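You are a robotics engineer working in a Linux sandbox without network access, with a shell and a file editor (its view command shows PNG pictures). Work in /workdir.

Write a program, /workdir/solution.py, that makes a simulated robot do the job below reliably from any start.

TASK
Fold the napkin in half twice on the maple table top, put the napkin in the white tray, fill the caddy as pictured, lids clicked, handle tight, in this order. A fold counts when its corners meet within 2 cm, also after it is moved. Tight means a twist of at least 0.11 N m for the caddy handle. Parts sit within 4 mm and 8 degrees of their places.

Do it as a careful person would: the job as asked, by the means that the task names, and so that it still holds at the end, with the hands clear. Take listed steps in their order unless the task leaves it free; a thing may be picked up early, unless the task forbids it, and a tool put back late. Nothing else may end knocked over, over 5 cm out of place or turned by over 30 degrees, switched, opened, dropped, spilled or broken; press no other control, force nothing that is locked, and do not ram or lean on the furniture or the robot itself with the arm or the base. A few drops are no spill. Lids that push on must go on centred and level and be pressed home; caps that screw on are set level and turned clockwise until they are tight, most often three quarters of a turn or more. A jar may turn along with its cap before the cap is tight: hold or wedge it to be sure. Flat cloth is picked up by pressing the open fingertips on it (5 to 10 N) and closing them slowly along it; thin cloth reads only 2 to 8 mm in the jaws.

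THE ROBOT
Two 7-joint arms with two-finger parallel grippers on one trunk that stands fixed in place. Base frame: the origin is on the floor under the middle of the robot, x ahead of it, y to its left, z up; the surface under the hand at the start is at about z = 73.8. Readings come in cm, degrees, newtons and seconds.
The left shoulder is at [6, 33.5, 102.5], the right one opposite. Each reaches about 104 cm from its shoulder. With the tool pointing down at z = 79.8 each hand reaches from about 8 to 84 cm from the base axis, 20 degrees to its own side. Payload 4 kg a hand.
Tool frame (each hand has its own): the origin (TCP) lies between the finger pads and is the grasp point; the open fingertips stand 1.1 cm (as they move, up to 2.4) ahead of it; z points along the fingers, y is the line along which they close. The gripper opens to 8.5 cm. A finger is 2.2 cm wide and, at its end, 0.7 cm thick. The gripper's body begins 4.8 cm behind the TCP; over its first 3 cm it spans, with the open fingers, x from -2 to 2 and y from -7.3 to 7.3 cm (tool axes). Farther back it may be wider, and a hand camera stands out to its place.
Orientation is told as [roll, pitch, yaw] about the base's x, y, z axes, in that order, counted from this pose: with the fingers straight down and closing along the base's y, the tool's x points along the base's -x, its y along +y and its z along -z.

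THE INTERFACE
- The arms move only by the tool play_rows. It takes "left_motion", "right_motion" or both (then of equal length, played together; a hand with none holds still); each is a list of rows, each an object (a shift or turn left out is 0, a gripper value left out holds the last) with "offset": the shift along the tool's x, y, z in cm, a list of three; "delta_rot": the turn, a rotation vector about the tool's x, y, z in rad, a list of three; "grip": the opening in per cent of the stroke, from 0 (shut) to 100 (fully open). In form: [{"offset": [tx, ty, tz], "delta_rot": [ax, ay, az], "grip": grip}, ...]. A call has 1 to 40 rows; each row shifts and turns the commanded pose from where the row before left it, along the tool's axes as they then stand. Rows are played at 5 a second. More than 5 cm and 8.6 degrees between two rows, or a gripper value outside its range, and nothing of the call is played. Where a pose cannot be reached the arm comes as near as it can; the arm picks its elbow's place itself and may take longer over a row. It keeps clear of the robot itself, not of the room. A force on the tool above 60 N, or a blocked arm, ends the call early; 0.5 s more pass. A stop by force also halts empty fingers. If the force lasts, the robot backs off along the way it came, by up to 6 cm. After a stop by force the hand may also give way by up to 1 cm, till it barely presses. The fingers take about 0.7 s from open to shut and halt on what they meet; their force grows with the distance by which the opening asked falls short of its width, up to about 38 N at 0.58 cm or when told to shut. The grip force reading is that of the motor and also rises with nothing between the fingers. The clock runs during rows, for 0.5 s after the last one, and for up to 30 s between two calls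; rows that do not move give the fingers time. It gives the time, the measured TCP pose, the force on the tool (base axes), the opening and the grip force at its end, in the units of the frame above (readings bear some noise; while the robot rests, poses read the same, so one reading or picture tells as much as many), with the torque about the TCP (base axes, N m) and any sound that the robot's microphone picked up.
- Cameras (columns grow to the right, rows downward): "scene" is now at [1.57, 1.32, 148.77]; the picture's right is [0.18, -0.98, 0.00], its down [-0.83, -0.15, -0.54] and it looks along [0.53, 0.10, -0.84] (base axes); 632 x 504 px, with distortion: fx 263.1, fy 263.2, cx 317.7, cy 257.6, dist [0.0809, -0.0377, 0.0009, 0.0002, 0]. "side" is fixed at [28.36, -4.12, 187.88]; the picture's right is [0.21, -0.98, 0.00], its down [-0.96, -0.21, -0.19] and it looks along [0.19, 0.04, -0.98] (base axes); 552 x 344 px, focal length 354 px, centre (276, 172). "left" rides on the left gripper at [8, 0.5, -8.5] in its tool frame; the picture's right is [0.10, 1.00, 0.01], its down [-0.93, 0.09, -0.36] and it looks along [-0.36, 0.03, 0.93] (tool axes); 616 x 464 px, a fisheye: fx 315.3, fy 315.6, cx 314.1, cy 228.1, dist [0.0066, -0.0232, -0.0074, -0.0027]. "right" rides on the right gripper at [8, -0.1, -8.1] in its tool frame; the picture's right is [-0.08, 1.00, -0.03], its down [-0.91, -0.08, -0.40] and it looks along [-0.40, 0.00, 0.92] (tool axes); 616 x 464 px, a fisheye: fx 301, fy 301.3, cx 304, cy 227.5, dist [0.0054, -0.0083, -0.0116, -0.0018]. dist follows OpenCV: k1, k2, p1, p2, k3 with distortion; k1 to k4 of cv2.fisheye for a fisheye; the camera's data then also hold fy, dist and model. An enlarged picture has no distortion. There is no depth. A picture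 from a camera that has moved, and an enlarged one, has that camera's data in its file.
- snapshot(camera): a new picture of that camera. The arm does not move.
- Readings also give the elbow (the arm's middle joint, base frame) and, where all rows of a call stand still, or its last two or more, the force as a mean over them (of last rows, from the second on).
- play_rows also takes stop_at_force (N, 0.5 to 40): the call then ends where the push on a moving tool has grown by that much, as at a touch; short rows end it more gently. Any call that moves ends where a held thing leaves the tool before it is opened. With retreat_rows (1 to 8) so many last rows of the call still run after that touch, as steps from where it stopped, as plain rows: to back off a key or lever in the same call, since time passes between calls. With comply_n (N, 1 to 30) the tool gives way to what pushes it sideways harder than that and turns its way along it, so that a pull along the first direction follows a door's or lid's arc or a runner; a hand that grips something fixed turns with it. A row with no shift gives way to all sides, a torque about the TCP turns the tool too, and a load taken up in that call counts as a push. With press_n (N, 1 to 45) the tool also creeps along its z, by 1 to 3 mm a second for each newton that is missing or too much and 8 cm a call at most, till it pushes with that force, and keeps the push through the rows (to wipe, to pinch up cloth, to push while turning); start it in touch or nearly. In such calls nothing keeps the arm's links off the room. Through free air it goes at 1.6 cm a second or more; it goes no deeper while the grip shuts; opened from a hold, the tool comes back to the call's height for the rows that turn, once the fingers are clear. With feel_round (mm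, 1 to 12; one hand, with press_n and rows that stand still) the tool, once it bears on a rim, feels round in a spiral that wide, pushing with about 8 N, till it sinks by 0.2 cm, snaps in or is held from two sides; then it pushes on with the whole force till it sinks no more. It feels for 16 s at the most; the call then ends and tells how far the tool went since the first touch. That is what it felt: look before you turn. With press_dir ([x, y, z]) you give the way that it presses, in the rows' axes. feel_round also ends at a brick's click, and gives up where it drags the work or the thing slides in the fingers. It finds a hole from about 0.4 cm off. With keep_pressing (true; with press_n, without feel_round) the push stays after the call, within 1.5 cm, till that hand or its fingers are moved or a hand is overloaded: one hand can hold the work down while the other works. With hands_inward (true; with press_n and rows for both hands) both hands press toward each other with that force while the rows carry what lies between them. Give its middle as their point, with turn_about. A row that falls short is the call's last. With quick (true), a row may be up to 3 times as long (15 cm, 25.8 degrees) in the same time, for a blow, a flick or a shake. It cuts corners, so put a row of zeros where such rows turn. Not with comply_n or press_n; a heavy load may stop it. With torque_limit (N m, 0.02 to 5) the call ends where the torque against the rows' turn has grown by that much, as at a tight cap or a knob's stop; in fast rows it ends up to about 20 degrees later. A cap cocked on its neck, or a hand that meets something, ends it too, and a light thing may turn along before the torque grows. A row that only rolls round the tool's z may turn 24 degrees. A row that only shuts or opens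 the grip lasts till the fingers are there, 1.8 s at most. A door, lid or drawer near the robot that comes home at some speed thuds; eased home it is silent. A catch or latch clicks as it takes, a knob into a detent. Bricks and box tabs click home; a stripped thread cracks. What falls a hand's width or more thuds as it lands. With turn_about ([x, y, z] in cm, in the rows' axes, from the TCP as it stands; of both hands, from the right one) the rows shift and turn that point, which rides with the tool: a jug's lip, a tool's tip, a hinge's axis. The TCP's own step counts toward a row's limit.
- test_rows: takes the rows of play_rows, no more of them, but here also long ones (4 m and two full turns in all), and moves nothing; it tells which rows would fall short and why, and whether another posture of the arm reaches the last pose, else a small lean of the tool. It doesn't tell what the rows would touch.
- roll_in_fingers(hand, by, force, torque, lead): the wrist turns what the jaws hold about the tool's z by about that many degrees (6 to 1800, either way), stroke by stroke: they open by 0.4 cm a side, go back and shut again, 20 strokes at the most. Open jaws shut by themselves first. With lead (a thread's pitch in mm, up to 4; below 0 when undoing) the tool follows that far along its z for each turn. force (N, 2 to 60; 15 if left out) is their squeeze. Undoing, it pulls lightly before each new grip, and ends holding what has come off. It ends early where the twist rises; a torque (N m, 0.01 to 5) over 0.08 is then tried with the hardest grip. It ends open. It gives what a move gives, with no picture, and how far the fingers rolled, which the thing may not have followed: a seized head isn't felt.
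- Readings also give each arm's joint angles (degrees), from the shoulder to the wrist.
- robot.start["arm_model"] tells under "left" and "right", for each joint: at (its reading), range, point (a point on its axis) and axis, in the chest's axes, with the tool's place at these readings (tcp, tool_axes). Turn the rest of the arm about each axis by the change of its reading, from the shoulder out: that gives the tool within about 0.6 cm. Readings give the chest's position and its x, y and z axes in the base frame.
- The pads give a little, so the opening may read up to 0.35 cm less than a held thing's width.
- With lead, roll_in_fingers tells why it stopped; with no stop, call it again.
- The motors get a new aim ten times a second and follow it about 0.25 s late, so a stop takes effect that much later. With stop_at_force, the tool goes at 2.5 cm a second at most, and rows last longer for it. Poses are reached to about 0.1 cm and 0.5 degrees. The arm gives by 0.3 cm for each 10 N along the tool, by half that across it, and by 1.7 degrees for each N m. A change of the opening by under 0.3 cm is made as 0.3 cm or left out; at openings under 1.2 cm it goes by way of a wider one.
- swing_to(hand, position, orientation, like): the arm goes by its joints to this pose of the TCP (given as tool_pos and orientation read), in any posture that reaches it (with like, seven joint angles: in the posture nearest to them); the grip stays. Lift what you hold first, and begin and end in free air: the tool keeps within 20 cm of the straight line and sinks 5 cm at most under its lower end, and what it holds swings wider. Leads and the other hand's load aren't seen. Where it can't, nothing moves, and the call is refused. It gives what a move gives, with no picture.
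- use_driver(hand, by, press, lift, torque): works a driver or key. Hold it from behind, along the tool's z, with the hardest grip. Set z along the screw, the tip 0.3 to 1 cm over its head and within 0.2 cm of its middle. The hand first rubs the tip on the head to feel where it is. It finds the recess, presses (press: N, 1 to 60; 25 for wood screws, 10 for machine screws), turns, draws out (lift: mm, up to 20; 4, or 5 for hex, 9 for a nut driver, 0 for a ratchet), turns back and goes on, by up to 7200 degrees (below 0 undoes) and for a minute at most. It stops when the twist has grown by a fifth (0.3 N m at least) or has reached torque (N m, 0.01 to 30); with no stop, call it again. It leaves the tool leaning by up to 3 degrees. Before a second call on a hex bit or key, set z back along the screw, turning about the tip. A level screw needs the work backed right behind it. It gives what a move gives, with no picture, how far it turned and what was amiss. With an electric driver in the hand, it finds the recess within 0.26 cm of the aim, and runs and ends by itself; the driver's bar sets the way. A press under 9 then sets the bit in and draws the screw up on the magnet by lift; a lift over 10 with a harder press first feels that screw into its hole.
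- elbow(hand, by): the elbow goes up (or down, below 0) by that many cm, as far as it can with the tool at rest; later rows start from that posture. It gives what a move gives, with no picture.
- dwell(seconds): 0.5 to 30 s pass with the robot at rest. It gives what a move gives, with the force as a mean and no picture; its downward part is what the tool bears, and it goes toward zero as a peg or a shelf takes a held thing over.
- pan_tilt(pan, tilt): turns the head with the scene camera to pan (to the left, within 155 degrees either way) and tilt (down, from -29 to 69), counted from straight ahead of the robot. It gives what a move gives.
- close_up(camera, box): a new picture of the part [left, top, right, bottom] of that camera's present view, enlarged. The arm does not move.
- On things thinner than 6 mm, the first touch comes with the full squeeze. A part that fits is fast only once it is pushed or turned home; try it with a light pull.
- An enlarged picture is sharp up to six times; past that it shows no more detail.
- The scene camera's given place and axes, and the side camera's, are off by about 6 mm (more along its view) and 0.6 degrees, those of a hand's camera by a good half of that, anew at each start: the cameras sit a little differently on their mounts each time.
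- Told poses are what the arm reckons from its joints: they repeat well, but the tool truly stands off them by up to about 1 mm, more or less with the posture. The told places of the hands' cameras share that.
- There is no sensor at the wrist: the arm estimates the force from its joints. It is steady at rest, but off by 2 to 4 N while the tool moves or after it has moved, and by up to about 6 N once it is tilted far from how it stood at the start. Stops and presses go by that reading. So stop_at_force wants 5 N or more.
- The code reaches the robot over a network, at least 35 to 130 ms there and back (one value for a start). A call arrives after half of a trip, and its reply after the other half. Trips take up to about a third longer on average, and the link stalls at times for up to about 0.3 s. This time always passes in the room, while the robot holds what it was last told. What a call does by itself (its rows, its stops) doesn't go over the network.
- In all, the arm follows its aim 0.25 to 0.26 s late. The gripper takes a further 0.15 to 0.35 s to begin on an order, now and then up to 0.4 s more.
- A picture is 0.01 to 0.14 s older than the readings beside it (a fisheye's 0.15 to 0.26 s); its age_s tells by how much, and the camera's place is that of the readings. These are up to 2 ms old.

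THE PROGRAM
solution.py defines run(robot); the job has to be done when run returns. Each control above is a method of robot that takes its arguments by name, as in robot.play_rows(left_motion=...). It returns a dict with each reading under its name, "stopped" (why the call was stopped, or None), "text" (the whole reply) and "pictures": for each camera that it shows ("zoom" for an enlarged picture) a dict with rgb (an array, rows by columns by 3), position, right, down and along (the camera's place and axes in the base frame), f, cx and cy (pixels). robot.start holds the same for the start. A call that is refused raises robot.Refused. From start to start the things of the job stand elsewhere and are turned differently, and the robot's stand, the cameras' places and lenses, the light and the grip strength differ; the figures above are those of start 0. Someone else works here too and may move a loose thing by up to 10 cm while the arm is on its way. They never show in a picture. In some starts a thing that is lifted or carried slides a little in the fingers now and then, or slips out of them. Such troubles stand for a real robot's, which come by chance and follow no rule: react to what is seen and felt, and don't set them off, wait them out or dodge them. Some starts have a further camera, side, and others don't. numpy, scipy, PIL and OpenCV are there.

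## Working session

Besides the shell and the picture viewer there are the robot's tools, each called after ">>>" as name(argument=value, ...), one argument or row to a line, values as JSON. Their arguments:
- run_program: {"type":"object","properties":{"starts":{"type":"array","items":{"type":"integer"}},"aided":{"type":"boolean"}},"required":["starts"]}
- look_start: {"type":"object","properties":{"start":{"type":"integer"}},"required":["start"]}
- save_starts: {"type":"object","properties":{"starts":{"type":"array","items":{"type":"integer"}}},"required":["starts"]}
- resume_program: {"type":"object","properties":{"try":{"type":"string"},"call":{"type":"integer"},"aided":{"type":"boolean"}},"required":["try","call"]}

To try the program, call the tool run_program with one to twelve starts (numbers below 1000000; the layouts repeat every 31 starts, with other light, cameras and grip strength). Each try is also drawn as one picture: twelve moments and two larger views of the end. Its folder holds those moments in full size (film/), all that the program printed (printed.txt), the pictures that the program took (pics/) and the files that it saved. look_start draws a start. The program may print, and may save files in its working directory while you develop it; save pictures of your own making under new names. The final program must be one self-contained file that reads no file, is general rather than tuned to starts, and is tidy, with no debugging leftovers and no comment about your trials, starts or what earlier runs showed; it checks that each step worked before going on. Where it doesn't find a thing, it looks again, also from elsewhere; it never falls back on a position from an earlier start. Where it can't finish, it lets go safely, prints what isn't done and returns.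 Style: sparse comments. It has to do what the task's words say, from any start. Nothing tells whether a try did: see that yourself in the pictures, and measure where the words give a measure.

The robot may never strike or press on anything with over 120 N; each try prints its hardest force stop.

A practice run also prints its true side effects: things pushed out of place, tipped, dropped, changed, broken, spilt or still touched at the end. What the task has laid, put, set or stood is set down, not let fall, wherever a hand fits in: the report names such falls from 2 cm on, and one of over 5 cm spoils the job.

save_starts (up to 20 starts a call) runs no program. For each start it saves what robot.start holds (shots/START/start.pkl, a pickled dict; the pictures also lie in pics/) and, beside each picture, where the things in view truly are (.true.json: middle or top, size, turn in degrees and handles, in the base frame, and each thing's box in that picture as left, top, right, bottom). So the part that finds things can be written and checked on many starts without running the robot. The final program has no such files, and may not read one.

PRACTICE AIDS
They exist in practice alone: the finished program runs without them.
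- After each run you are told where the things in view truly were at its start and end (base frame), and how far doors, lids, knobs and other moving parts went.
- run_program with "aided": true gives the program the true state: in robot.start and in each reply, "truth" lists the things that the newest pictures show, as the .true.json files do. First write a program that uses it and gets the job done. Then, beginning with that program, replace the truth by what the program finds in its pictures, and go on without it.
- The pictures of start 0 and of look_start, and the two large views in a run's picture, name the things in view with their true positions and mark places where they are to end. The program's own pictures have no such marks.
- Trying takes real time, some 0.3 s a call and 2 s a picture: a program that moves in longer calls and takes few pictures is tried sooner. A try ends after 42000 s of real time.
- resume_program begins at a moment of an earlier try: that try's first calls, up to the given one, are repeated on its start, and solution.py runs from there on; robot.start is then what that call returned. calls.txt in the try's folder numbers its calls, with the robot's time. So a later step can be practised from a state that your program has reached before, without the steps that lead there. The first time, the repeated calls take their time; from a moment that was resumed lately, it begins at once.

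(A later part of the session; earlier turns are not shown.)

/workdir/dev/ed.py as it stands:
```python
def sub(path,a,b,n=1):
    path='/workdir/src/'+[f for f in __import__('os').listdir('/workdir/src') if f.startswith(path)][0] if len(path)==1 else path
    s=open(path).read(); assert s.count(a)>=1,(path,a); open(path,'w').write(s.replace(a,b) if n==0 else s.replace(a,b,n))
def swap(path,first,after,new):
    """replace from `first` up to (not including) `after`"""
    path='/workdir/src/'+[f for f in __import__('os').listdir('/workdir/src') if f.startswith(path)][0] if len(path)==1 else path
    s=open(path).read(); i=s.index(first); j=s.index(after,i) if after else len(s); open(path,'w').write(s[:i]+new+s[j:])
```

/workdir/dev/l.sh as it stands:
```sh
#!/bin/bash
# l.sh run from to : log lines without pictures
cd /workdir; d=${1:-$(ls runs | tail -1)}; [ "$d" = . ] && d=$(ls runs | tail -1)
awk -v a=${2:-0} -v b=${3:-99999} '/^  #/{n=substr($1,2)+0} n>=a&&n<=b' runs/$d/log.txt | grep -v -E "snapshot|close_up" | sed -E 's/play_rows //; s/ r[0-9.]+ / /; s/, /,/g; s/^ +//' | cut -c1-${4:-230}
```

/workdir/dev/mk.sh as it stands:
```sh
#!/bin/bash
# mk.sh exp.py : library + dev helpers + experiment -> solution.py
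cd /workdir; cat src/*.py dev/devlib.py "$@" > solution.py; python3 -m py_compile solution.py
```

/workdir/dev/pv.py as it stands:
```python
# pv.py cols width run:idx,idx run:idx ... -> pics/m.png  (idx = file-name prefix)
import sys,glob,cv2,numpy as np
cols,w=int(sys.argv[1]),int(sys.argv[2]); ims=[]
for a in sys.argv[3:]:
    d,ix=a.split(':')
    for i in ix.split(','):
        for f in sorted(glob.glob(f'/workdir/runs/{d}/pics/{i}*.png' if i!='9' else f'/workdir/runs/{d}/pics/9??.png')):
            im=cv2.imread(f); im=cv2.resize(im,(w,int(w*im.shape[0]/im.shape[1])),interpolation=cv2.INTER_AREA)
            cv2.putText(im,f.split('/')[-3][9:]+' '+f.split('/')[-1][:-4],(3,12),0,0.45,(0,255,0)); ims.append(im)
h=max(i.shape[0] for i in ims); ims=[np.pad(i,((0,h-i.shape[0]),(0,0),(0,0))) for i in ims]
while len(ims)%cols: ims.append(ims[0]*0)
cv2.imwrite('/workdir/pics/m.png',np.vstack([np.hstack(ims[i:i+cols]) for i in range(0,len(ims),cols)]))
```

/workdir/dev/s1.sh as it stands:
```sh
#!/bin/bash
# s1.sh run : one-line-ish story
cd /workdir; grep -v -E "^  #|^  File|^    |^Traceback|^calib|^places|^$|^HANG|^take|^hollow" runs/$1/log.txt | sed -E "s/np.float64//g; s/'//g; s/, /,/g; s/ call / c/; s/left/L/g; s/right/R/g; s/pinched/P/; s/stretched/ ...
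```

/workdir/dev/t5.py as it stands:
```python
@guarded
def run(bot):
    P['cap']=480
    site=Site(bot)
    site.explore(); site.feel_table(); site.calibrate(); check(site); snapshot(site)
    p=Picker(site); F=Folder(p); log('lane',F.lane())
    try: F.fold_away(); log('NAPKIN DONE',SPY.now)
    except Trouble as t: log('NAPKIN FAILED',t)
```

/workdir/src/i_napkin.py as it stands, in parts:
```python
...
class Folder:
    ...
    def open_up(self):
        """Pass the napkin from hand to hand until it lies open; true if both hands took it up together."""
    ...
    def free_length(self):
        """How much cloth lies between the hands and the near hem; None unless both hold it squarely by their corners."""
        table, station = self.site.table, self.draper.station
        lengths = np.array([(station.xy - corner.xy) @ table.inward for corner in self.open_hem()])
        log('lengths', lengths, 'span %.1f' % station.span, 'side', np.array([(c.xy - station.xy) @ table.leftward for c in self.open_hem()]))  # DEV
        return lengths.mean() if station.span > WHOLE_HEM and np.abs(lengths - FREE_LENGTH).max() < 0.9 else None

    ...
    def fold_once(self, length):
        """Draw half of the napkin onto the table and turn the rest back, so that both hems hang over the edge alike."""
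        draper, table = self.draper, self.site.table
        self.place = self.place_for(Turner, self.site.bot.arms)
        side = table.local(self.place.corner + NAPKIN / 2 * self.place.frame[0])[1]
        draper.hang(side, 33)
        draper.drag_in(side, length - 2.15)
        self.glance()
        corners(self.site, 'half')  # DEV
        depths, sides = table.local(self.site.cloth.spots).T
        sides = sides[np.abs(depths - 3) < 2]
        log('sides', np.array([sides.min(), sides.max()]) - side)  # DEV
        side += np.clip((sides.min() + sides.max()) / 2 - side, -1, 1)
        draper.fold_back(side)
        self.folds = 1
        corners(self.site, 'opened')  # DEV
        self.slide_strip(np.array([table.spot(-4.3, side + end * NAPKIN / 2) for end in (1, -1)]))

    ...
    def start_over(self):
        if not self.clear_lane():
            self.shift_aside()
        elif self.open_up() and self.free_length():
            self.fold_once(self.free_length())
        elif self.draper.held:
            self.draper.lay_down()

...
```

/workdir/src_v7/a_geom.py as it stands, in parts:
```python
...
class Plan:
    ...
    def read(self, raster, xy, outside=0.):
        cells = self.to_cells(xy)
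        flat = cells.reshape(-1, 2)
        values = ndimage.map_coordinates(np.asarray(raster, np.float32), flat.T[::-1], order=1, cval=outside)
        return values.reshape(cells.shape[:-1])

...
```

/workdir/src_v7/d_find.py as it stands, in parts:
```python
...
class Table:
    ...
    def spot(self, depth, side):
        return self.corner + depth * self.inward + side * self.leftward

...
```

View /workdir/pics/m.png

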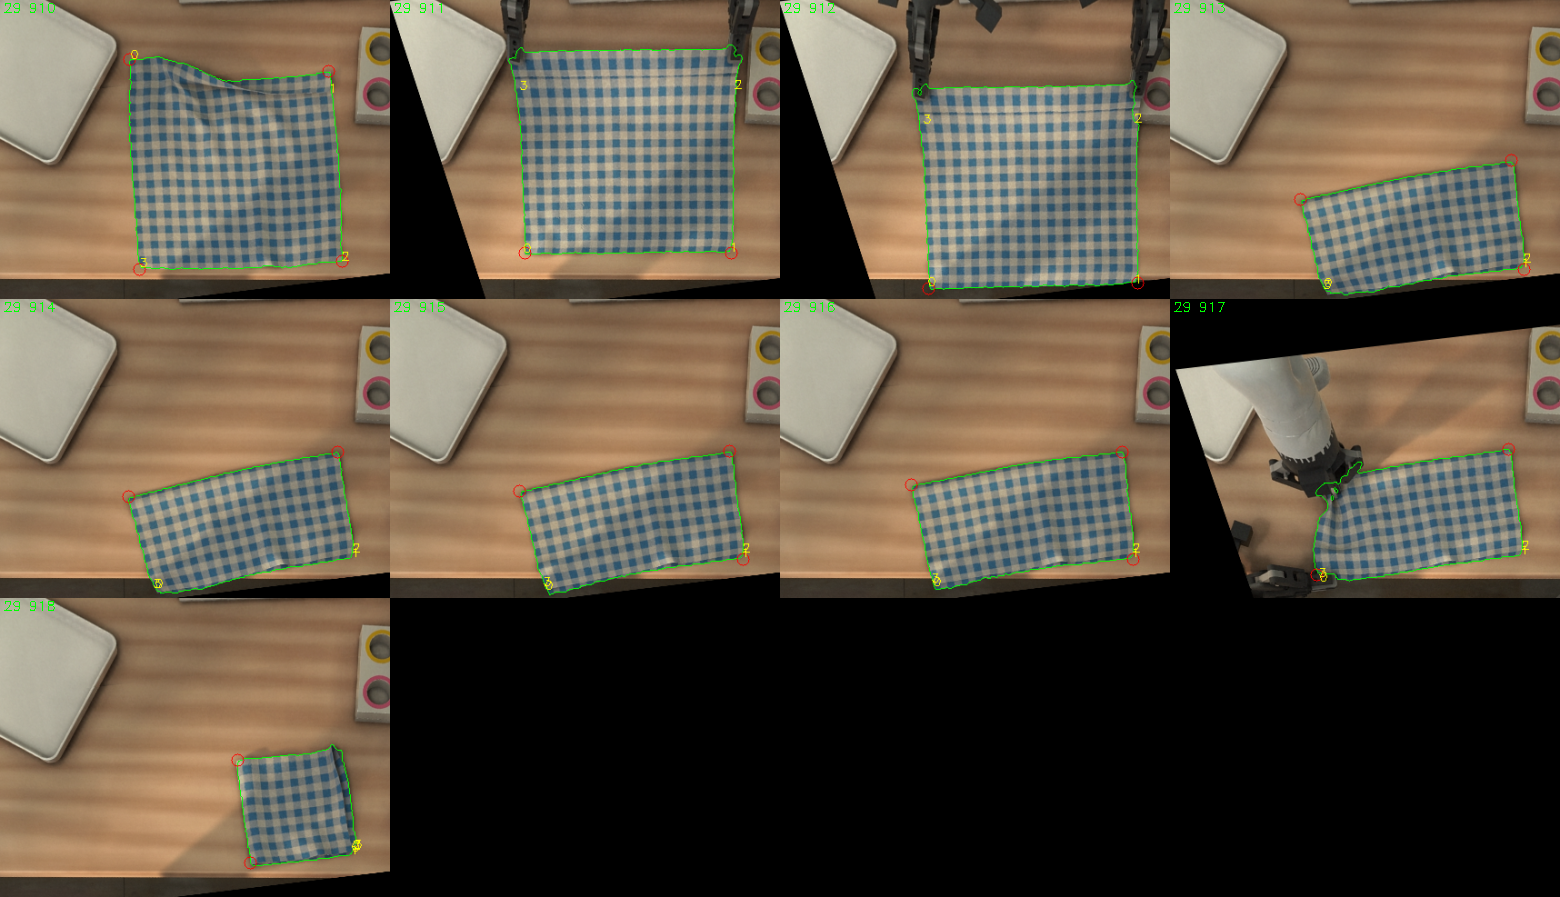

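```bash
cd /workdir && cat > /tmp/e.py <<'EOF'
exec(open('dev/ed.py').read())
sub('i','table.spot(-4.3, side','table.spot(-6, side')
sub('i','''        elif self.open_up() and self.free_length():
            self.fold_once(self.free_length())
''','''        elif length := self.open_up() and self.free_length():
            self.fold_once(length)
''')
EOF
python3 /tmp/e.py; python3 --version; dev/mk.sh dev/t5.py
```

```text
Python 3.13.15
```

>>> run_program(
  starts=[22,23,19,17,10,8],
  aided=true,
)

```text
start 22: the program ran to its end; ended at 483 s after 231 calls; force stops 0; side effects: none; picture: runs/102_start22/film.png
truly, at the start (base frame, cm): napkin middle [53.5, 55.5, 76.2], its own corners [[40.2, 59.1, 75.5], [48.0, 52.6, 74.1], [63.6, 58.4, 74.1], [53.5, 52.3, 79.5]], 19% lying open; maple table top top [30.8, 85.3, 74.0], turned -43.0 degrees; tray top [33.9, 77.5, 74.4], turned -31.0 degrees; sprinkle caddy middle [75.0, 35.0, 75.8], turned 18.0 degrees; pink sprinkle shaker middle [61.9, 29.0, 77.0], turned 169.0 degrees; blue sprinkle shaker middle [63.4, 13.0, 77.0], turned 124.0 degrees; yellow sprinkle shaker middle [66.4, 19.2, 77.0], turned -73.0 degrees; purple sprinkle shaker middle [79.8, 21.7, 77.0], turned 9.0 degrees; pink shaker lid middle [58.0, 21.4, 74.7], turned -133.0 degrees; blue shaker lid middle [89.2, 31.9, 74.7], turned 30.0 degrees; yellow shaker lid middle [53.6, 40.4, 74.7], turned 14.0 degrees; purple shaker lid middle [44.7, 37.8, 74.7], turned -176.0 degrees; caddy handle middle [74.0, 13.7, 75.4], turned -34.0 degrees; white tray middle [33.9, 77.5, 75.0], turned -31.0 degrees; caddy leaflet middle [80.7, 64.5, 87.3], turned -50.0 degrees
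truly, at the end (base frame, cm): napkin middle [39.7, 39.1, 72.8], its own corners [[24.4, 44.3, 64.5], [34.5, 54.3, 74.2], [52.8, 33.8, 74.8], [46.4, 22.0, 66.7]], 56% lying open; maple table top top [30.8, 85.3, 74.0], turned -43.0 degrees; tray top [33.9, 77.5, 74.4], turned -31.0 degrees; sprinkle caddy middle [75.0, 35.0, 75.8], turned 18.0 degrees; pink sprinkle shaker middle [61.9, 29.0, 77.0], turned 169.0 degrees; blue sprinkle shaker middle [63.4, 13.0, 77.0], turned 124.0 degrees; yellow sprinkle shaker middle [66.4, 19.2, 77.0], turned -73.0 degrees; purple sprinkle shaker middle [79.8, 21.7, 77.0], turned 9.0 degrees; pink shaker lid middle [58.0, 21.4, 74.7], turned -133.0 degrees; blue shaker lid middle [89.2, 31.9, 74.7], turned 30.0 degrees; yellow shaker lid middle [67.3, 25.6, 74.7], turned 110.0 degrees; purple shaker lid middle [72.4, 21.9, 74.7], turned -139.0 degrees; caddy handle middle [74.0, 13.7, 75.4], turned -34.0 degrees; white pack middle [2.9, 75.9, 75.0], turned -94.0 degrees; pink pack middle [0.6, 83.8, 75.0], turned -41.0 degrees; blue pack middle [18.4, 88.6, 75.0], turned -72.0 degrees

start 23: the program ran to its end; ended at 488 s after 269 calls; force stops 0; side effects: none; picture: runs/102_start23/film.png
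truly, at the start (base frame, cm): napkin middle [51.7, 3.1, 77.3], its own corners [[49.9, 15.8, 75.9], [48.2, 5.3, 74.9], [61.0, -6.8, 74.9], [48.2, 4.1, 77.0]], 22% lying open; maple table top top [62.0, 36.8, 74.8], turned -92.0 degrees; tray top [56.8, 26.5, 75.2], turned -103.0 degrees; sprinkle caddy middle [53.8, -25.2, 76.6], turned -103.0 degrees; pink sprinkle shaker middle [56.5, -41.6, 77.8], turned -30.0 degrees; blue sprinkle shaker middle [33.9, -20.4, 77.8], turned 78.0 degrees; yellow sprinkle shaker middle [32.9, -26.3, 77.8], turned -29.0 degrees; purple sprinkle shaker middle [28.8, -17.4, 77.8], turned 56.0 degrees; pink shaker lid middle [49.4, -44.8, 75.5], turned 77.0 degrees; blue shaker lid middle [37.6, -39.7, 75.5], turned -112.0 degrees; yellow shaker lid middle [39.2, -23.4, 75.5], turned -30.0 degrees; purple shaker lid middle [44.1, -4.6, 75.5], turned 75.0 degrees; caddy handle middle [46.6, -33.9, 76.2], turned 124.0 degrees; white tray middle [56.8, 26.5, 75.8], turned -103.0 degrees; caddy leaflet middle [73.3, -17.3, 88.1], turned -94.0 degrees
truly, at the end (base frame, cm): napkin middle [33.3, 18.4, 75.1], its own corners [[24.7, 25.5, 74.7], [24.2, 24.4, 74.6], [24.3, 24.3, 74.1], [25.8, 25.1, 75.6]], 27% lying open; maple table top top [62.0, 36.8, 74.8], turned -92.0 degrees; tray top [56.8, 26.5, 75.2], turned -103.0 degrees; sprinkle caddy middle [53.8, -25.2, 76.6], turned -103.0 degrees; pink sprinkle shaker middle [56.5, -41.6, 77.8], turned -30.0 degrees; blue sprinkle shaker middle [33.9, -20.4, 77.8], turned 78.0 degrees; yellow sprinkle shaker middle [32.9, -26.3, 77.8], turned -29.0 degrees; purple sprinkle shaker middle [37.0, -32.0, 77.8], turned 54.0 degrees; pink shaker lid middle [49.4, -44.8, 75.5], turned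 77.0 degrees; blue shaker lid middle [37.6, -39.7, 75.5], turned -112.0 degrees; yellow shaker lid middle [39.2, -23.4, 75.5], turned -30.0 degrees; purple shaker lid middle [43.8, -40.2, 75.5], turned 72.0 degrees; caddy handle middle [46.6, -33.9, 76.2], turned 124.0 degrees; pink pack middle [41.0, 58.5, 75.9], turned -90.0 degrees; white pack middle [39.5, 46.1, 75.9], turned -70.0 degrees; brown pack middle [53.5, 58.1, 75.9], turned -94.0 degrees

start 19: the program ran to its end; ended at 509 s after 209 calls; force stops 0; side effects: none; picture: runs/102_start19/film.png
truly, at the start (base frame, cm): napkin middle [70.9, 3.8, 75.0], its own corners [[67.7, 14.3, 73.1], [67.5, 6.3, 73.1], [66.0, -1.9, 76.1], [66.6, 7.0, 73.1]], 22% lying open; maple table top top [84.7, 39.8, 73.1], turned -94.0 degrees; tray top [69.4, 33.7, 73.5], turned -78.0 degrees; sprinkle caddy middle [75.4, -19.9, 74.9], turned -97.0 degrees; pink sprinkle shaker middle [70.1, -40.0, 76.1], turned 92.0 degrees; blue sprinkle shaker middle [60.2, -25.9, 76.1], turned -126.0 degrees; yellow sprinkle shaker middle [82.4, -38.8, 76.1], turned -117.0 degrees; purple sprinkle shaker middle [66.1, -35.7, 76.1], turned -124.0 degrees; pink shaker lid middle [50.4, -16.9, 73.8], turned 169.0 degrees; blue shaker lid middle [56.4, -34.6, 73.8], turned 111.0 degrees; yellow shaker lid middle [75.4, -30.2, 73.8], turned 133.0 degrees; purple shaker lid middle [63.3, -0.3, 73.8], turned 169.0 degrees; caddy handle middle [62.9, -14.0, 74.5], turned -71.0 degrees; white tray middle [69.4, 33.7, 74.1], turned -78.0 degrees
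truly, at the end (base frame, cm): napkin middle [77.0, 1.8, 74.6], its own corners [[79.4, 6.0, 74.3], [77.8, -12.3, 77.9], [72.4, 8.5, 73.6], [78.4, 18.9, 73.2]], 19% lying open; maple table top top [84.7, 39.8, 73.1], turned -94.0 degrees; tray top [69.4, 33.7, 73.5], turned -78.0 degrees; sprinkle caddy middle [75.4, -19.9, 74.9], turned -97.0 degrees; pink sprinkle shaker middle [70.1, -40.0, 76.1], turned 92.0 degrees; blue sprinkle shaker middle [60.2, -25.9, 76.1], turned -126.0 degrees; yellow sprinkle shaker middle [82.4, -38.8, 76.1], turned -117.0 degrees; purple sprinkle shaker middle [66.1, -35.7, 76.1], turned -124.0 degrees; pink shaker lid middle [50.4, -16.9, 73.8], turned 169.0 degrees; blue shaker lid middle [56.4, -34.6, 73.8], turned 111.0 degrees; yellow shaker lid middle [75.4, -30.2, 73.8], turned 133.0 degrees; purple shaker lid middle [51.5, -30.9, 73.8], turned -118.0 degrees; caddy handle middle [55.4, -22.3, 74.4], turned -32.0 degrees; white pack middle [60.0, 51.9, 74.1], turned -96.0 degrees

start 17: the program ran to its end; ended at 539 s after 244 calls; force stops 0; side effects: none; picture: runs/102_start17/film.png
truly, at the start (base frame, cm): napkin middle [57.1, 2.0, 76.0], its own corners [[47.2, 8.8, 75.3], [51.8, 3.3, 74.3], [69.9, -3.5, 74.9], [53.5, 3.7, 75.6]], 24% lying open; maple table top top [67.6, 37.4, 74.3], turned -90.0 degrees; tray top [53.9, 24.6, 74.7], turned -81.0 degrees; sprinkle caddy middle [62.5, -21.9, 76.1], turned 179.0 degrees; pink sprinkle shaker middle [43.7, -6.3, 77.3], turned -77.0 degrees; blue sprinkle shaker middle [50.3, -26.5, 77.3], turned -151.0 degrees; yellow sprinkle shaker middle [36.4, -38.7, 77.3], turned -73.0 degrees; purple sprinkle shaker middle [47.3, -12.1,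 77.3], turned -29.0 degrees; pink shaker lid middle [44.8, -36.2, 75.0], turned -97.0 degrees; blue shaker lid middle [55.1, -37.4, 75.0], turned -106.0 degrees; yellow shaker lid middle [61.0, -34.9, 75.0], turned -29.0 degrees; purple shaker lid middle [43.2, -25.1, 75.0], turned -111.0 degrees; caddy handle middle [70.9, -40.4, 75.7], turned 50.0 degrees; white tray middle [53.9, 24.6, 75.3], turned -81.0 degrees
truly, at the end (base frame, cm): napkin middle [52.5, -6.7, 74.9], its own corners [[62.9, 8.1, 75.1], [37.9, 8.7, 75.4], [37.3, -17.3, 76.1], [61.9, -15.1, 76.8]], 77% lying open; maple table top top [67.6, 37.4, 74.3], turned -90.0 degrees; tray top [53.9, 24.6, 74.7], turned -81.0 degrees; sprinkle caddy middle [62.5, -21.9, 76.1], turned 179.0 degrees; pink sprinkle shaker middle [67.6, -34.1, 77.3], turned -148.0 degrees; blue sprinkle shaker middle [50.3, -26.5, 77.3], turned -151.0 degrees; yellow sprinkle shaker middle [36.4, -38.7, 77.3], turned -73.0 degrees; purple sprinkle shaker middle [49.5, -40.0, 77.3], turned -58.0 degrees; pink shaker lid middle [44.8, -36.2, 75.0], turned -97.0 degrees; blue shaker lid middle [55.1, -37.4, 75.0], turned -106.0 degrees; yellow shaker lid middle [61.0, -34.9, 75.0], turned -29.0 degrees; purple shaker lid middle [39.6, -29.9, 75.0], turned -111.0 degrees; caddy handle middle [70.9, -40.4, 75.7], turned 50.0 degrees; white pack middle [43.9, 49.2, 75.3], turned -53.0 degrees; pink pack middle [46.0, 58.4, 75.3], turned -88.0 degrees; pink pretzel box left front ear middle [43.5, 72.4, 74.4], turned to -0.0 degrees (shut 90.0, open 0.0)
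truly, parts that move: pink pretzel box left front ear turns from 90 (shut) to 0 (open) degrees: -0 at the start, -0 to -0 on the way, -0 at the end

start 10: the program ran to its end; ended at 669 s after 284 calls; force stops 0; side effects: none; picture: runs/102_start10/film.png
truly, at the start (base frame, cm): napkin middle [68.8, -8.8, 75.2], its own corners [[61.9, 1.9, 75.1], [64.6, -6.7, 73.2], [78.7, -19.7, 73.2], [65.1, -6.8, 75.2]], 23% lying open; maple table top top [83.1, 25.6, 73.2], turned -96.0 degrees; tray top [60.8, 21.1, 73.6], turned -92.0 degrees; sprinkle caddy middle [69.2, -35.9, 75.0], turned -104.0 degrees; pink sprinkle shaker middle [61.4, -45.9, 76.2], turned -124.0 degrees; blue sprinkle shaker middle [56.6, -35.7, 76.2], turned 127.0 degrees; yellow sprinkle shaker middle [75.1, -51.6, 76.2], turned 141.0 degrees; purple sprinkle shaker middle [54.7, -18.9, 76.2], turned 3.0 degrees; pink shaker lid middle [59.6, -29.8, 73.9], turned -126.0 degrees; blue shaker lid middle [47.3, -36.3, 73.9], turned 156.0 degrees; yellow shaker lid middle [44.3, -48.3, 73.9], turned -97.0 degrees; purple shaker lid middle [56.1, -50.3, 73.9], turned 48.0 degrees; caddy handle middle [66.8, -53.4, 74.6], turned -138.0 degrees; white tray middle [60.8, 21.1, 74.2], turned -92.0 degrees
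truly, at the end (base frame, cm): napkin middle [74.5, -11.2, 74.4], its own corners [[71.7, -18.2, 73.5], [70.2, -28.6, 73.9], [72.5, -19.3, 73.5], [74.6, 4.0, 74.8]], 20% lying open; maple table top top [83.1, 25.6, 73.2], turned -96.0 degrees; tray top [60.8, 21.1, 73.6], turned -92.0 degrees; sprinkle caddy middle [69.2, -35.9, 75.0], turned -104.0 degrees; pink sprinkle shaker middle [61.4, -45.9, 76.2], turned -124.0 degrees; blue sprinkle shaker middle [56.6, -35.7, 76.2], turned 127.0 degrees; yellow sprinkle shaker middle [75.1, -51.6, 76.2], turned 141.0 degrees; purple sprinkle shaker middle [50.6, -44.0, 76.2], turned -23.0 degrees; pink shaker lid middle [59.6, -29.8, 73.9], turned -126.0 degrees; blue shaker lid middle [47.3, -36.3, 73.9], turned 156.0 degrees; yellow shaker lid middle [44.3, -48.3, 73.9], turned -97.0 degrees; purple shaker lid middle [56.1, -50.3, 73.9], turned 48.0 degrees; caddy handle middle [66.8, -53.4, 74.6], turned -138.0 degrees; white pack middle [58.4, 43.1, 74.2], turned -96.0 degrees; pink pack middle [63.8, 48.8, 74.2], turned -94.0 degrees; pink pretzel box left front ear middle [62.9, 63.0, 73.3], turned to -0.0 degrees (shut 90.0, open 0.0)
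truly, parts that move: pink pretzel box left front ear turns from 90 (shut) to 0 (open) degrees: -0 at the start, -0 to -0 on the way, -0 at the end

start 8: the program ran to its end; ended at 530 s after 270 calls; force stops 0; side effects: none; picture: runs/102_start8/film.png
truly, at the start (base frame, cm): napkin middle [54.6, 7.7, 77.0], its own corners [[47.2, 18.5, 76.5], [49.5, 10.0, 75.0], [65.7, 3.3, 75.3], [50.2, 8.1, 75.3]], 23% lying open; maple table top top [63.7, 44.2, 75.0], turned -88.0 degrees; tray top [46.8, 33.1, 75.4], turned -117.0 degrees; sprinkle caddy middle [61.5, -16.3, 76.8], turned -91.0 degrees; pink sprinkle shaker middle [61.3, -26.6, 78.0], turned -22.0 degrees; blue sprinkle shaker middle [47.3, -5.0, 78.0], turned -82.0 degrees; yellow sprinkle shaker middle [71.0, -30.0, 78.0], turned 100.0 degrees; purple sprinkle shaker middle [48.6, -21.4, 78.0], turned -10.0 degrees; pink shaker lid middle [36.7, -8.8, 75.7], turned -121.0 degrees; blue shaker lid middle [49.1, -34.4, 75.7], turned -72.0 degrees; yellow shaker lid middle [41.0, -36.4, 75.7], turned -53.0 degrees; purple shaker lid middle [40.7, -19.4, 75.7], turned -165.0 degrees; caddy handle middle [41.0, -26.6, 76.4], turned 49.0 degrees; white tray middle [46.8, 33.1, 76.0], turned -117.0 degrees
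truly, at the end (base frame, cm): napkin middle [56.1, 0.7, 75.8], its own corners [[51.8, -18.1, 75.0], [40.1, 11.8, 75.0], [56.8, 18.8, 75.0], [54.4, -11.2, 78.4]], 58% lying open; maple table top top [63.7, 44.2, 75.0], turned -88.0 degrees; tray top [46.8, 33.1, 75.4], turned -117.0 degrees; sprinkle caddy middle [61.5, -16.3, 76.8], turned -91.0 degrees; pink sprinkle shaker middle [61.3, -26.6, 78.0], turned -22.0 degrees; blue sprinkle shaker middle [56.5, -32.7, 78.0], turned -110.0 degrees; yellow sprinkle shaker middle [71.0, -30.0, 78.0], turned 100.0 degrees; purple sprinkle shaker middle [50.3, -26.9, 78.0], turned -116.0 degrees; pink shaker lid middle [64.4, -32.5, 75.7], turned -179.0 degrees; blue shaker lid middle [49.1, -34.4, 75.7], turned -72.0 degrees; yellow shaker lid middle [41.0, -36.4, 75.7], turned -53.0 degrees; purple shaker lid middle [41.4, -19.8, 75.7], turned -174.0 degrees; caddy handle middle [41.0, -26.6, 76.4], turned 49.0 degrees; pink pack middle [41.3, 64.5, 76.0], turned -86.0 degrees; white pack middle [42.2, 57.1, 76.0], turned -59.0 degrees; pink pretzel box left front ear middle [38.4, 78.4, 75.1], turned to -0.0 degrees (shut 90.0, open 0.0)
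truly, parts that move: pink pretzel box left front ear turns from 90 (shut) to 0 (open) degrees: -0 at the start, -0 to -0 on the way, -0 at the end
```

```bash
cd /workdir; for d in $(ls runs | tail -6); do echo == $d; dev/s1.sh $d 100 | sed -E 's/strays[^|]*\|//g; s/CHECK[^|]*\|//; s/\|  (half|down|over)[^|]*//g' | cut -c1-2600; done
```

```text
== 102_start10
N0 c23 0.23|lane 46.13026343978802|P 4 [(R,[31.7,36.9],0.68)]|N1 c42 0.36|N2 c44 0.31|P 17 [(L,[5.6,46.2],0.36)]|str 24.0 -> 32.1 pull 0.5 1|N3 c56 0.38|P 15 [(L,[12.5,48.2],0.4)]|str 21.8 -> 27.2 pull 1.9 1|N4 c72 0.34|P 15 [(L,[10.5,59.0],0.49)]|str 29.7 -> 31.8 pull -0.0 7|N5 c94 0.29|P 16 [(L,[16.5,49.7],0.2)]|str 21.1 -> 27.0 pull 2.9 1|N6 c111 0.33|P 16 [(L,[10.6,51.7],0.52)]|str 23.0 -> 32.1 pull 0.3 1|N7 c127 0.17|P 28 [(L,[25.3,52.3],0.72)]|str 18.0 -> 26.7 pull 3.2 1|N8 c144 0.15|N9 c162 0.17|P 2 [(R,[30.1,37.2],1.21)]|N10 c171 0.2|P 16 [(L,[11.3,47.6],0.49)]|str 18.9 -> 31.9 pull 1.3 1|N11 c184 0.23|P 25 [(L,[20.8,46.4],0.49)]|str 15.4 -> 22.2 pull 1.4 1|N12 c200 0.31|P 3 [(R,[11.3,46.3],0.23)]|str 18.5 -> 21.1 pull 2.0 1|N13 c217 0.62|P 0 [(R,[11.0,32.4],0.65)]|str 26.4 -> 31.9 pull 0.3 1|N14 c233 0.39|P 0 [(R,[13.4,44.8],0.32)]|str 20.9 -> 26.4 pull 1.7 1|N15 c249 0.25|P 0 [(R,[13.6,37.8],0.56)]|str 23.8 -> 32.0 pull 0.5 1|N16 c266 0.16|N17 c284 0.2|NAPKIN FAILED the napkin does not lie folded in the tray|
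== 102_start17
N0 c23 0.24|lane 40.21439222118862|P 4 [(R,[34.8,39.9],0.61)]|N1 c64 0.4|N2 c66 0.36|P 0 [(L,[3.8,46.0],0.21)]|str 26.2 -> 32.0 pull 0.2 1|N3 c78 0.39|P 0 [(L,[9.0,41.0],0.72)]|str 23.6 -> 31.0 pull 2.3 1|N4 c95 0.56|N5 c109 0.61|P 1 [(L,[33.6,52.6],0.21)]|N6 c117 0.38|N7 c119 0.32|P 2 [(R,[6.1,41.1],0.72)]|str 24.0 -> 32.0 pull 0.2 1|N8 c131 0.4|P 0 [(R,[11.8,39.1],0.21)]|str 21.9 -> 25.8 pull 2.3 1|N9 c148 0.44|P 1 [(L,[9.6,39.1],0.68)]|str 20.4 -> 26.4 pull 2.7 1|N10 c165 0.52|P 1 [(L,[8.2,50.6],0.21)]|str 28.8 -> 32.0 pull 0.9 1|N11 c181 0.34|P 0 [(L,[14.2,42.4],0.76)]|str 20.6 -> 29.7 pull 1.4 1|N12 c197 0.45|P 2 [(L,[12.0,48.4],0.68)]|str 24.1 -> 31.9 pull -0.1 1|N13 c213 0.25|P 1 [(R,[20.6,35.7],0.29)]|str 19.7 -> 24.3 pull 2.6 1|N14 c230 0.73|N15 c244 0.77|NAPKIN FAILED the napkin does not lie folded in the tray|
== 102_start19
N0 c23 0.22|lane 44.96998025605167|parts 8 313|P 7 [(L,[22.2,55.2],0.28)]|N1 c41 0.18|N2 c56 0.2|P 8 [(L,[16.0,35.6],0.72)]|N3 c75 0.21|P 13 [(R,[12.0,41.2],0.8)]|str 18.5 -> 29.3 pull 1.8 1|N4 c87 0.32|P 11 [(L,[16.1,47.9],0.16)]|str 19.6 -> 27.2 pull 2.2 1|N5 c104 0.54|P 7 [(L,[8.6,52.9],0.64)]|str 25.5 -> 31.9 pull 0.1 1|N6 c120 0.35|P 10 [(L,[14.6,44.0],0.64)]|str 18.3 -> 30.5 pull 1.8 1|N7 c137 0.32|P 7 [(L,[14.9,49.0],0.2)]|str 21.3 -> 31.9 pull 0.5 1|N8 c153 0.27|P 6 [(L,[21.0,49.5],0.24)]|str 19.2 -> 29.6 pull 2.6 1|N9 c170 0.2|P 8 [(L,[23.2,57.1],0.0)]|N10 c184 0.19|P 10 [(L,[24.8,52.3],0.64)]|carried [(R,0.0,0),(L,1.6,1)]|str 20.3 -> 32.0 pull 0.6 1|N11 c195 0.17|N12 c209 0.19|NAPKIN FAILED the napkin does not lie folded in the tray|
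== 102_start22
N0 c23 0.19|lane 44.54193243834804|P 2 [(L,[26.1,43.4],0.31)]|N1 c65 0.13|N2 c79 0.16|P 3 [(L,[37.0,51.1],0.0)]|N3 c96 0.16|P 3 [(L,[23.8,41.7],0.36)]|N4 c104 0.27|P 67 [(R,[12.3,42.7],0.21)]|carried [(L,0.0,0),(R,2.0,2)]|str 16.7 -> 30.3 pull 3.4 1|N5 c118 0.3|P 78 [(R,[21.0,42.2],0.23)]|carried [(L,0.1,0),(R,2.3,2)]|str 15.0 -> 23.2 pull 3.5 1|N6 c135 0.18|N7 c153 0.26 29.3,55.9,1.7 30.8,59.5,1.2 27.1,30.7,1.8 28.3,34.1,0.1 near [4. 4. 4. 4.] spread 29.0|P 2 [(L,[27.7,48.1],0.29)]|N8 c161 0.3|P 77 [(R,[14.6,40.9],0.21)]|carried [(L,0.1,0),(R,1.6,1)]|str 15.5 -> 22.5 pull 3.3 1|carried [(L,14.1,3),(R,14.3,21)]|PRINT 173 the arms cannot carry the napkin that way; looking again|N9 c191 0.46|P 3 [(L,[7.4,56.2],0.23)]|N10 c199 0.39|P 89 [(R,[6.6,50.3],0.75)]|carried [(L,0.2,0),(R,1.9,2)]|str 18.9 -> 27.1 pull 4.6 1|carried [(L,14.1,3),(R,14.3,32)]|PRINT 211 the arms cannot carry the napkin that way; looking again|N11 c231 0.56|NAPKIN FAILED the napkin does not lie folded in the tray|
== 102_start23
N0 c23 0.22|lane 45.946497712361264|P 0 [(R,[31.9,42.4],0.63)]|N1 c53 0.34|N2 c55 0.33|N3 c57 0.25|P 3 [(L,[7.4,48.2],0.84)]|str 24.0 -> 32.0 pull -0.3 1|N4 c69 0.42|P 0 [(L,[11.9,51.5],0.61)]|str 25.1 -> 30.6 pull 2.2 1|N5 c86 0.83|N6 c100 0.9|P 3 [(L,[6.7,61.5],0.61),(R,[6.9,31.1],0.53)]|str 30.0 -> 31.5 pull 0.9 6|N7 c117 0.87|lengths [26.92 26.56] span 31.5 side [ 15.67 -16.75]|N8 c122 0.87|sides [-16.91  15.88]|  opened -1.5,61.6,-3.2 -1.5,30.2,-4.3 -0.7,30.0,-4.3 -1.2,61.8,-3.2 g 3.97 3.99 c128|slide R 3|N9 c142 0.51 -2.2,61.1,0.0 3.0,30.7,0.3 3.1,30.5,0.0 -1.9,61.4,-0.1 near [0.4 0.4 0.4 0.4] spread 31|packet [[-2.2,61.7],[3.1,30.0]] [ 32.09  16.35 529.11]|slide R 3|N10 c156 0.51 -2.2,61.8,-0.2 2.9,30.3,0.3 3.1,30.3,0.0 -2.0,62.1,-0.2 near [0.4 0.4 0.4 0.4]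 spread |packet [[-2.2,62.3],[2.8,29.9]] [ 32.84  16.3  530.28]|slide R 3|N11 c170 0.5 -2.5,62.1,-1.0 2.6,30.4,0.3 2.8,30.3,0.0 -2.3,62.4,-1.0 near [0.4 0.4 0.4 0.4] spread 3|packet [[-2.6,62.6],[2.6,29.9]] [ 33.1   16.23 527.65]|pull 0.6|N12 c181 0.49 -2.1,62.2,1.5 3.1,31.2,0.3 3.2,31.0,0.0 -1.4,60.8,1.1 near [1.6 0.4 0.4 1.6] spread 31|arc 11 [[-23.0,22.0],[-27.0,-7.0]]|N13 c198 0.27 1.9,31.4,0.2 2.9,30.9,0.2 3.1,30.9,0.0 2.4,32.6,0.8 near [1.1 0.3 0.3 1.5] spread 2.1|packet [[0.4,47.1],[2.1,30.5]] [ 16.69  16.76 275.4 ]|slide R 3|N14 c213 0.27 -1.9,70.2,0.1 -2.4,69.1,0.0 -2.4,69.0,-0.4 -0.7,69.7,0.7 near [1.2 0.4 0.4 1.4] spread|packet [[-2.2,69.9],[0.8,53.1]] [ 17.12  16.71 280.51]|slide R 2|N15 c227 0.27 -2.3,70.9,-0.1 -2.7,69.8,-0.1 -2.6,69.7,-0.5 -1.0,70.4,0.7 near [1.2 0.4 0.4 1.5] spre|packet [[-2.1,70.7],[0.2,53.7]] [ 17.14  16.65 277.13]|slide R 2|N16 c241 0.27 -2.5,70.8,-0.2 -2.9,69.8,-0.2 -2.8,69.6,-0.6 -1.2,70.4,0.7 near [1.1 0.5 0.5 1.6] spre|packet [[-2.2,70.6],[0.2,53.7]] [ 17.11  16.61 275.96]|slide R 2|N17 c255 0.27 -2.5,70.9,-0.2 -2.9,69.8,-0.3 -2.9,69.7,-0.7 -1.4,70.5,0.7 near [1.2 0.4 0.4 1.5] spre|packet [[-2.2,70.6],[0.2,53.8]] [ 17.06  16.63 275.44]|slide R 2|N18 c269 0.27 -2.6,71.0,-0.2 -3.0,69.8,-0.3 -2.9,69.8,-0.8 -1.5,70.6,0.7 near [1.2 0.5 0.5 1.5] spre|packet [[-2.1,70.8],[0.1,53.8]] [ 17.11  16.62 274.72]|NAPKIN FAILED the napkin does not lie folded in the tray|
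== 102_start8
N0 c23 0.23|lane 43.22747821794843|P 1 [(L,[33.4,39.6],0.28)]|N1 c53 0.33|N2 c55 0.3|N3 c57 0.24|P 0 [(R,[9.1,47.2],0.56)]|str 24.0 -> 32.0 pull 0.1 1|N4 c69 0.43|P 0 [(R,[7.4,41.2],0.73)]|str 25.8 -> 31.2 pull 2.6 1|N5 c86 0.75|N6 c100 0.77|P 7 [(L,[10.6,60.3],0.64),(R,[7.2,30.3],0.2)]|str 29.3 -> 31.2 pull 1.1 7|N7 c129 0.84|lengths [26.29 26.6 ] span 31.2 side [ 16.44 -15.66]|N8 c134 0.83|sides [-16.07  16.51]|  opened -1.7,25.7,-3.5 -1.3,25.7,-1.5 -1.4,57.6,-1.6 -2.0,57.6,-3.3 g 4.0 4.0 c140|slide R 3|N9 c156 0.52 3.8,26.0,-0.0 6.0,26.5,-0.0 -0.9,57.0,-0.0 -2.5,56.6,-0.5 near [2.3 2.3 1.7 1.7] spread|packet [[-2.9,56.9],[3.8,25.6]] [ 32.02  17.32 558.79]|slide R 2|N10 c170 0.52 2.9,25.5,-0.0 5.0,26.0,-0.0 -0.6,57.3,-0.0 -2.2,56.9,-0.5 near [2.2 2.2 1.7 1.7] sprea|packet [[-2.6,57.2],[2.7,25.1]] [ 32.57  17.3  562.75]|pull 0.8|N11 c182 0.49 3.2,26.5,-0.0 5.4,26.8,-0.0 3.6,59.0,-0.0 -1.1,57.1,1.5 near [2.2 2.2 5.3 5.3] spread |arc 11 [[-24.0,16.0],[-23.0,-11.0]]|N12 c199 0.27 2.7,26.6,-0.0 5.1,26.9,-0.0 11.3,26.5,0.7 6.5,24.3,0.5 near [2.4 2.4 5.2 3. ] spread 8|packet [[1.0,40.7],[3.5,23.2]] [ 17.6   18.47 301.86]|P 1 [(L,[8.1,35.9],0.2)]|N13 c207 0.38|P 8 [(R,[5.4,48.4],0.76)]|str 22.8 -> 28.1 pull 3.0 2|N14 c221 0.63|P 9 [(L,[14.1,57.9],0.2)]|str 28.3 -> 32.0 pull 0.0 1|N15 c237 0.45|P 0 [(L,[11.6,47.2],0.59)]|str 23.7 -> 31.9 pull 1.9 1|N16 c253 0.55|N17 c270 0.58|NAPKIN FAILED the napkin does not lie folded in the tray|
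```

```bash
cd /workdir && python3 dev/pv.py 6 260 102_start10:901,902,903,904,905,906 102_start17:901,902,903,904,905,908,909,910,911,912,913,914 102_start19:904,905,906,907 102_start8:904,905
```

```text
(no output)
```

View /workdir/pics/m.png

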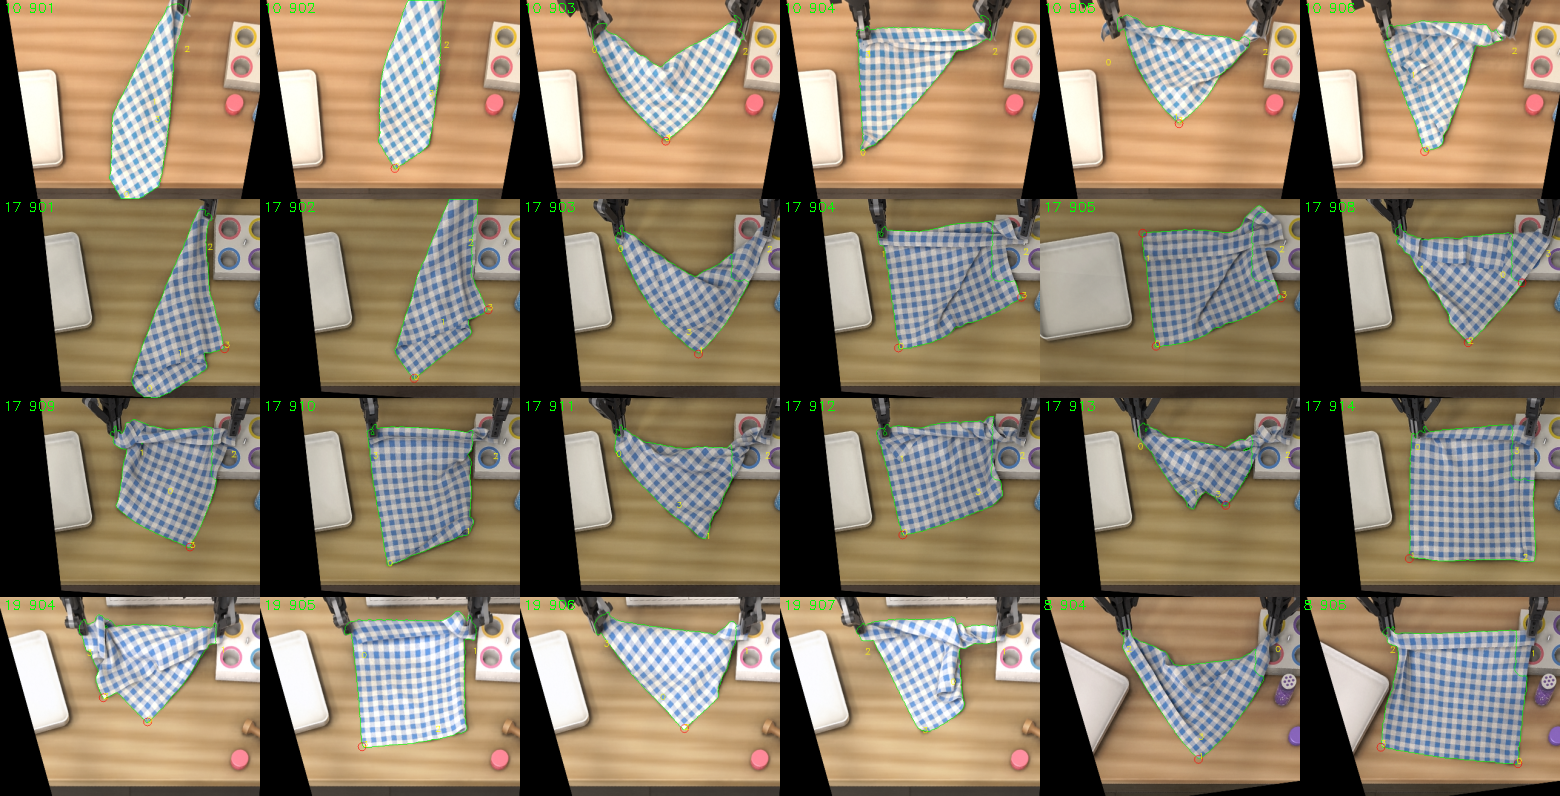

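```bash
cd /workdir && grep -h -E "^  (half|down|opened)" runs/102_start8/log.txt runs/102_start23/log.txt; dev/l.sh 102_start8 130 141 330 | grep "^#"; echo; dev/l.sh 102_start22 204 212 330; echo; dev/l.sh 102_start23 213 219 250; ls runs/102_start8/film | head -20; python3 dev/pv.py 4 390 102_start8:907,908,909,911 102_start23:909,912,913,916
```

```text
  half 22.7,25.2,3.9 -2.0,25.8,-0.8 -1.6,57.7,-1.0 22.9,57.7,3.8 g 0.2 0.2 call 135
  down -1.0,25.4,-0.2 -1.9,25.8,-1.0 -2.0,57.6,-1.0 -0.8,57.9,-0.0 g 0.2 0.2 call 137
  opened -1.7,25.7,-3.5 -1.3,25.7,-1.5 -1.4,57.6,-1.6 -2.0,57.6,-3.3 g 4.0 4.0 call 140
  half 23.0,62.3,3.3 23.1,29.9,3.6 -1.5,29.5,-1.1 -2.3,61.7,-0.8 g 0.17 0.21 call 123
  down -1.1,61.8,0.7 -1.0,29.4,0.1 -1.4,29.8,-3.5 -1.5,61.7,-3.1 g 0.17 0.21 call 125
  opened -1.5,61.6,-3.2 -1.5,30.2,-4.3 -0.7,30.0,-4.3 -1.2,61.8,-3.2 g 3.97 3.99 call 128
#130  t250.9 L [60.77,19.14,81.64] [26.0,0.8,90.6] F[1.0,-1.9,0.3] g0.2 j[8,70,-11,36,3,100,75] R [61.43,-11.85,81.73] [-19.3,2.1,-83.7] F[1.1,1.0,0.3] g0.2 j[-153,-71,-136,37,-42,101,95] 
#131  t255.9 L [25.01,16.54,111.43] [0.0,0.5,89.8] F[1.8,-0.7,0.0] g0.2 j[15,-9,-20,101,-4,87,55] R [25.92,-14.73,111.35] [0.6,0.5,-83.0] F[0.7,0.4,0.5] g0.2 j[-76,9,-126,99,8,86,47] 
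#132  t258.9 L [25.5,16.35,82.32] [9.8,0.4,90.2] F[1.0,1.1,-0.8] g0.2 j[18,24,-19,132,3,33,51] R [26.21,-14.81,82.3] [-7.6,0.9,-83.4] F[1.3,0.2,-0.1] g0.2 j[-110,-31,-130,130,-39,44,106] 
#133  t263.9 L [55.4,17.06,81.59] [29.5,0.8,90.3] F[1.2,-0.9,1.3] g0.2 j[8,65,-14,50,3,95,72] R [56.42,-13.77,81.61] [-29.1,2.9,-84.1] F[-0.9,0.7,-0.8] g0.2 j[-154,-70,-141,42,-37,106,96] 
#136  t269.5 L [31.06,16.61,78.01] [10.0,0.4,90.2] F[-0.1,-0.3,-0.8] g0.2 j[16,34,-16,125,7,30,54] R [31.77,-14.27,77.95] [-9.9,1.4,-83.7] F[-1.0,-1.2,-0.1] g0.2 j[-122,-41,-137,121,-44,46,113] 
#138  t271.4 L [29.11,16.53,78.04] [10.0,0.4,90.1] F[0.2,-0.3,-1.8] g4.0 j[18,33,-16,128,7,28,52] R [29.84,-14.3,77.97] [-9.6,1.5,-83.8] F[2.2,-0.5,0.5] g4.0 j[-121,-40,-137,125,-45,44,114] 
#139  t272.9 L [29.02,16.58,86.04] [10.0,0.4,90.1] F[-0.1,0.3,-1.0] g4.0 j[15,21,-19,124,1,44,56] R [29.76,-14.28,85.97] [-9.6,1.5,-83.8] F[0.0,-0.4,0.8] g4.0 j[-113,-30,-128,120,-32,55,102] 
#141  t276.4 R [33.59,-1.17,82.63] [0.3,-0.3,-177.9] F[0.3,-1.0,1.6] g5.99 j[-92,-52,-110,107,-55,64,6] 

#204 {'press_n': 14} t436.1 R [37.98,41.75,76.37] [-0.9,51.5,-138.6] F[-3.6,2.7,15.9] g0.75 j[86,68,21,71,83,13,-122] 
pinched 89 [('right',[6.6,50.3],0.75)]
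#205  t438.8 L [49.39,58.09,88.39] [0.0,-3.8,-178.5] F[-0.5,-1.2,-2.4] g0.21 j[-42,39,-21,85,16,63,15] R [38.33,41.22,77.74] [-0.1,50.1,-138.2] F[-0.5,2.0,0.1] g0.21 j[83,66,15,71,78,16,-112] 
carried [('left',0.2,0),('right',1.9,2)]
#206  t445.5 L [37.46,42.74,110.46] [-0.2,-4.5,-178.4] F[0.7,-2.0,-1.8] g0.21 j[-41,7,-29,90,4,89,11] R [51.49,28.19,109.34] [25.5,52.9,-37.3] F[-1.6,1.3,2.3] g0.21 j[27,58,-27,32,148,-75,-85] 
#207 {'stop_at_force': 5} t453.1 L [30.54,49.13,110.4] [0.2,-4.0,-178.4] F[2.1,-1.5,-2.5] g0.21 j[-51,1,-20,96,2,88,30] stopped in row 35 (left hand): the force on the tool changed by as much as was asked; the commanded pose now lies on the row's line,as far along as t
stretched 18.9 -> 27.1 pull 4.6 1
#208  t453.9 L [30.74,49.0,110.32] [0.1,-4.1,-178.4] F[1.0,-2.3,-2.7] g0.21 j[-51,1,-20,95,2,87,29] 
#209  t455.7 L [22.53,38.93,110.38] [-0.4,-4.0,-178.2] F[0.4,-2.6,-2.1] g0.21 j[-49,-18,-20,109,-4,91,28] R [43.02,18.88,109.53] [-0.6,51.6,-57.9] F[-3.3,3.2,0.8] g0.21 j[21,45,-27,56,146,-78,-91] 
#210  t458.7 L [22.95,39.4,81.18] [16.3,-19.3,178.3] F[2.2,-1.2,-1.9] g0.23 j[-45,32,-21,131,6,43,18] R [42.97,18.75,80.55] [-0.6,51.5,-58.2] F[-5.8,3.6,2.0] g0.21 j[19,65,-27,73,144,-51,-64] 
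#211  t462.6 L [37.52,54.83,81.13] [20.0,-22.4,176.4] F[1.5,-3.7,-1.6] g0.21 j[-46,50,-16,86,8,75,27] R [56.42,33.09,80.22] [28.0,53.7,-34.7] F[-2.7,3.5,1.4] g0.21 j[34,94,-22,1,143,-76,-73] 
carried [('left',14.1,3),('right',14.3,32)]
PRINT 211 the arms cannot carry the napkin that way; looking again
#212  t464.1 R [56.58,33.05,80.18] [28.7,53.5,-34.1] F[-2.7,1.8,1.3] g3.2 j[34,94,-22,2,143,-75,-72] 

NAP 14 call 213 0.27 -1.9,70.2,0.1 -2.4,69.1,0.0 -2.4,69.0,-0.4 -0.7,69.7,0.7 near [1.2 0.4 0.4 1.4] spread 2.1
packet [[-2.2,69.9],[0.8,53.1]] [ 17.12  16.71 280.51]
places 45.94630624110081 [183. 180. 169. 140. 102.  89.  85.  80.  74.  68.  61.  63.  66.]
slide right 2
#214  t411.4 R [34.1,16.99,82.49] [0.0,-0.2,-82.2] F[-0.8,1.0,-1.0] g6.01 j[45,52,-31,75,28,61,18] 
#215  t413.1 R [34.17,17.03,77.53] [0.0,-0.2,-82.2] F[1.3,2.1,0.3] g6.01 j[46,56,-29,76,29,55,17] 
#216 {'press_n': 5} t415.9 R [33.71,17.51,76.97] [0.3,0.1,-83.2] F[2.4,-1.8,4.8] g6.01 j[47,56,-28,77,29,54,15] 
#217  t417.4 R [33.66,17.48,82.65] [0.2,0.1,-83.2] F[0.9,0.5,-0.4] g6.01 j[46,52,-30,74,27,60,17] 
#218  t421.8 R [29.54,-58.85,106.77] [-0.1,-0.2,132.6] F[-0.2,0.2,-1.7] g6.01 j[-28,6,23,97,-2,78,4] 
00_0s.png
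01_30s.png
02_74s.png
03_98s.png
04_131s.png
05_168s.png
06_234s.png
07_270s.png
08_312s.png
09_351s.png
10_492s.png
11_530s.png
```

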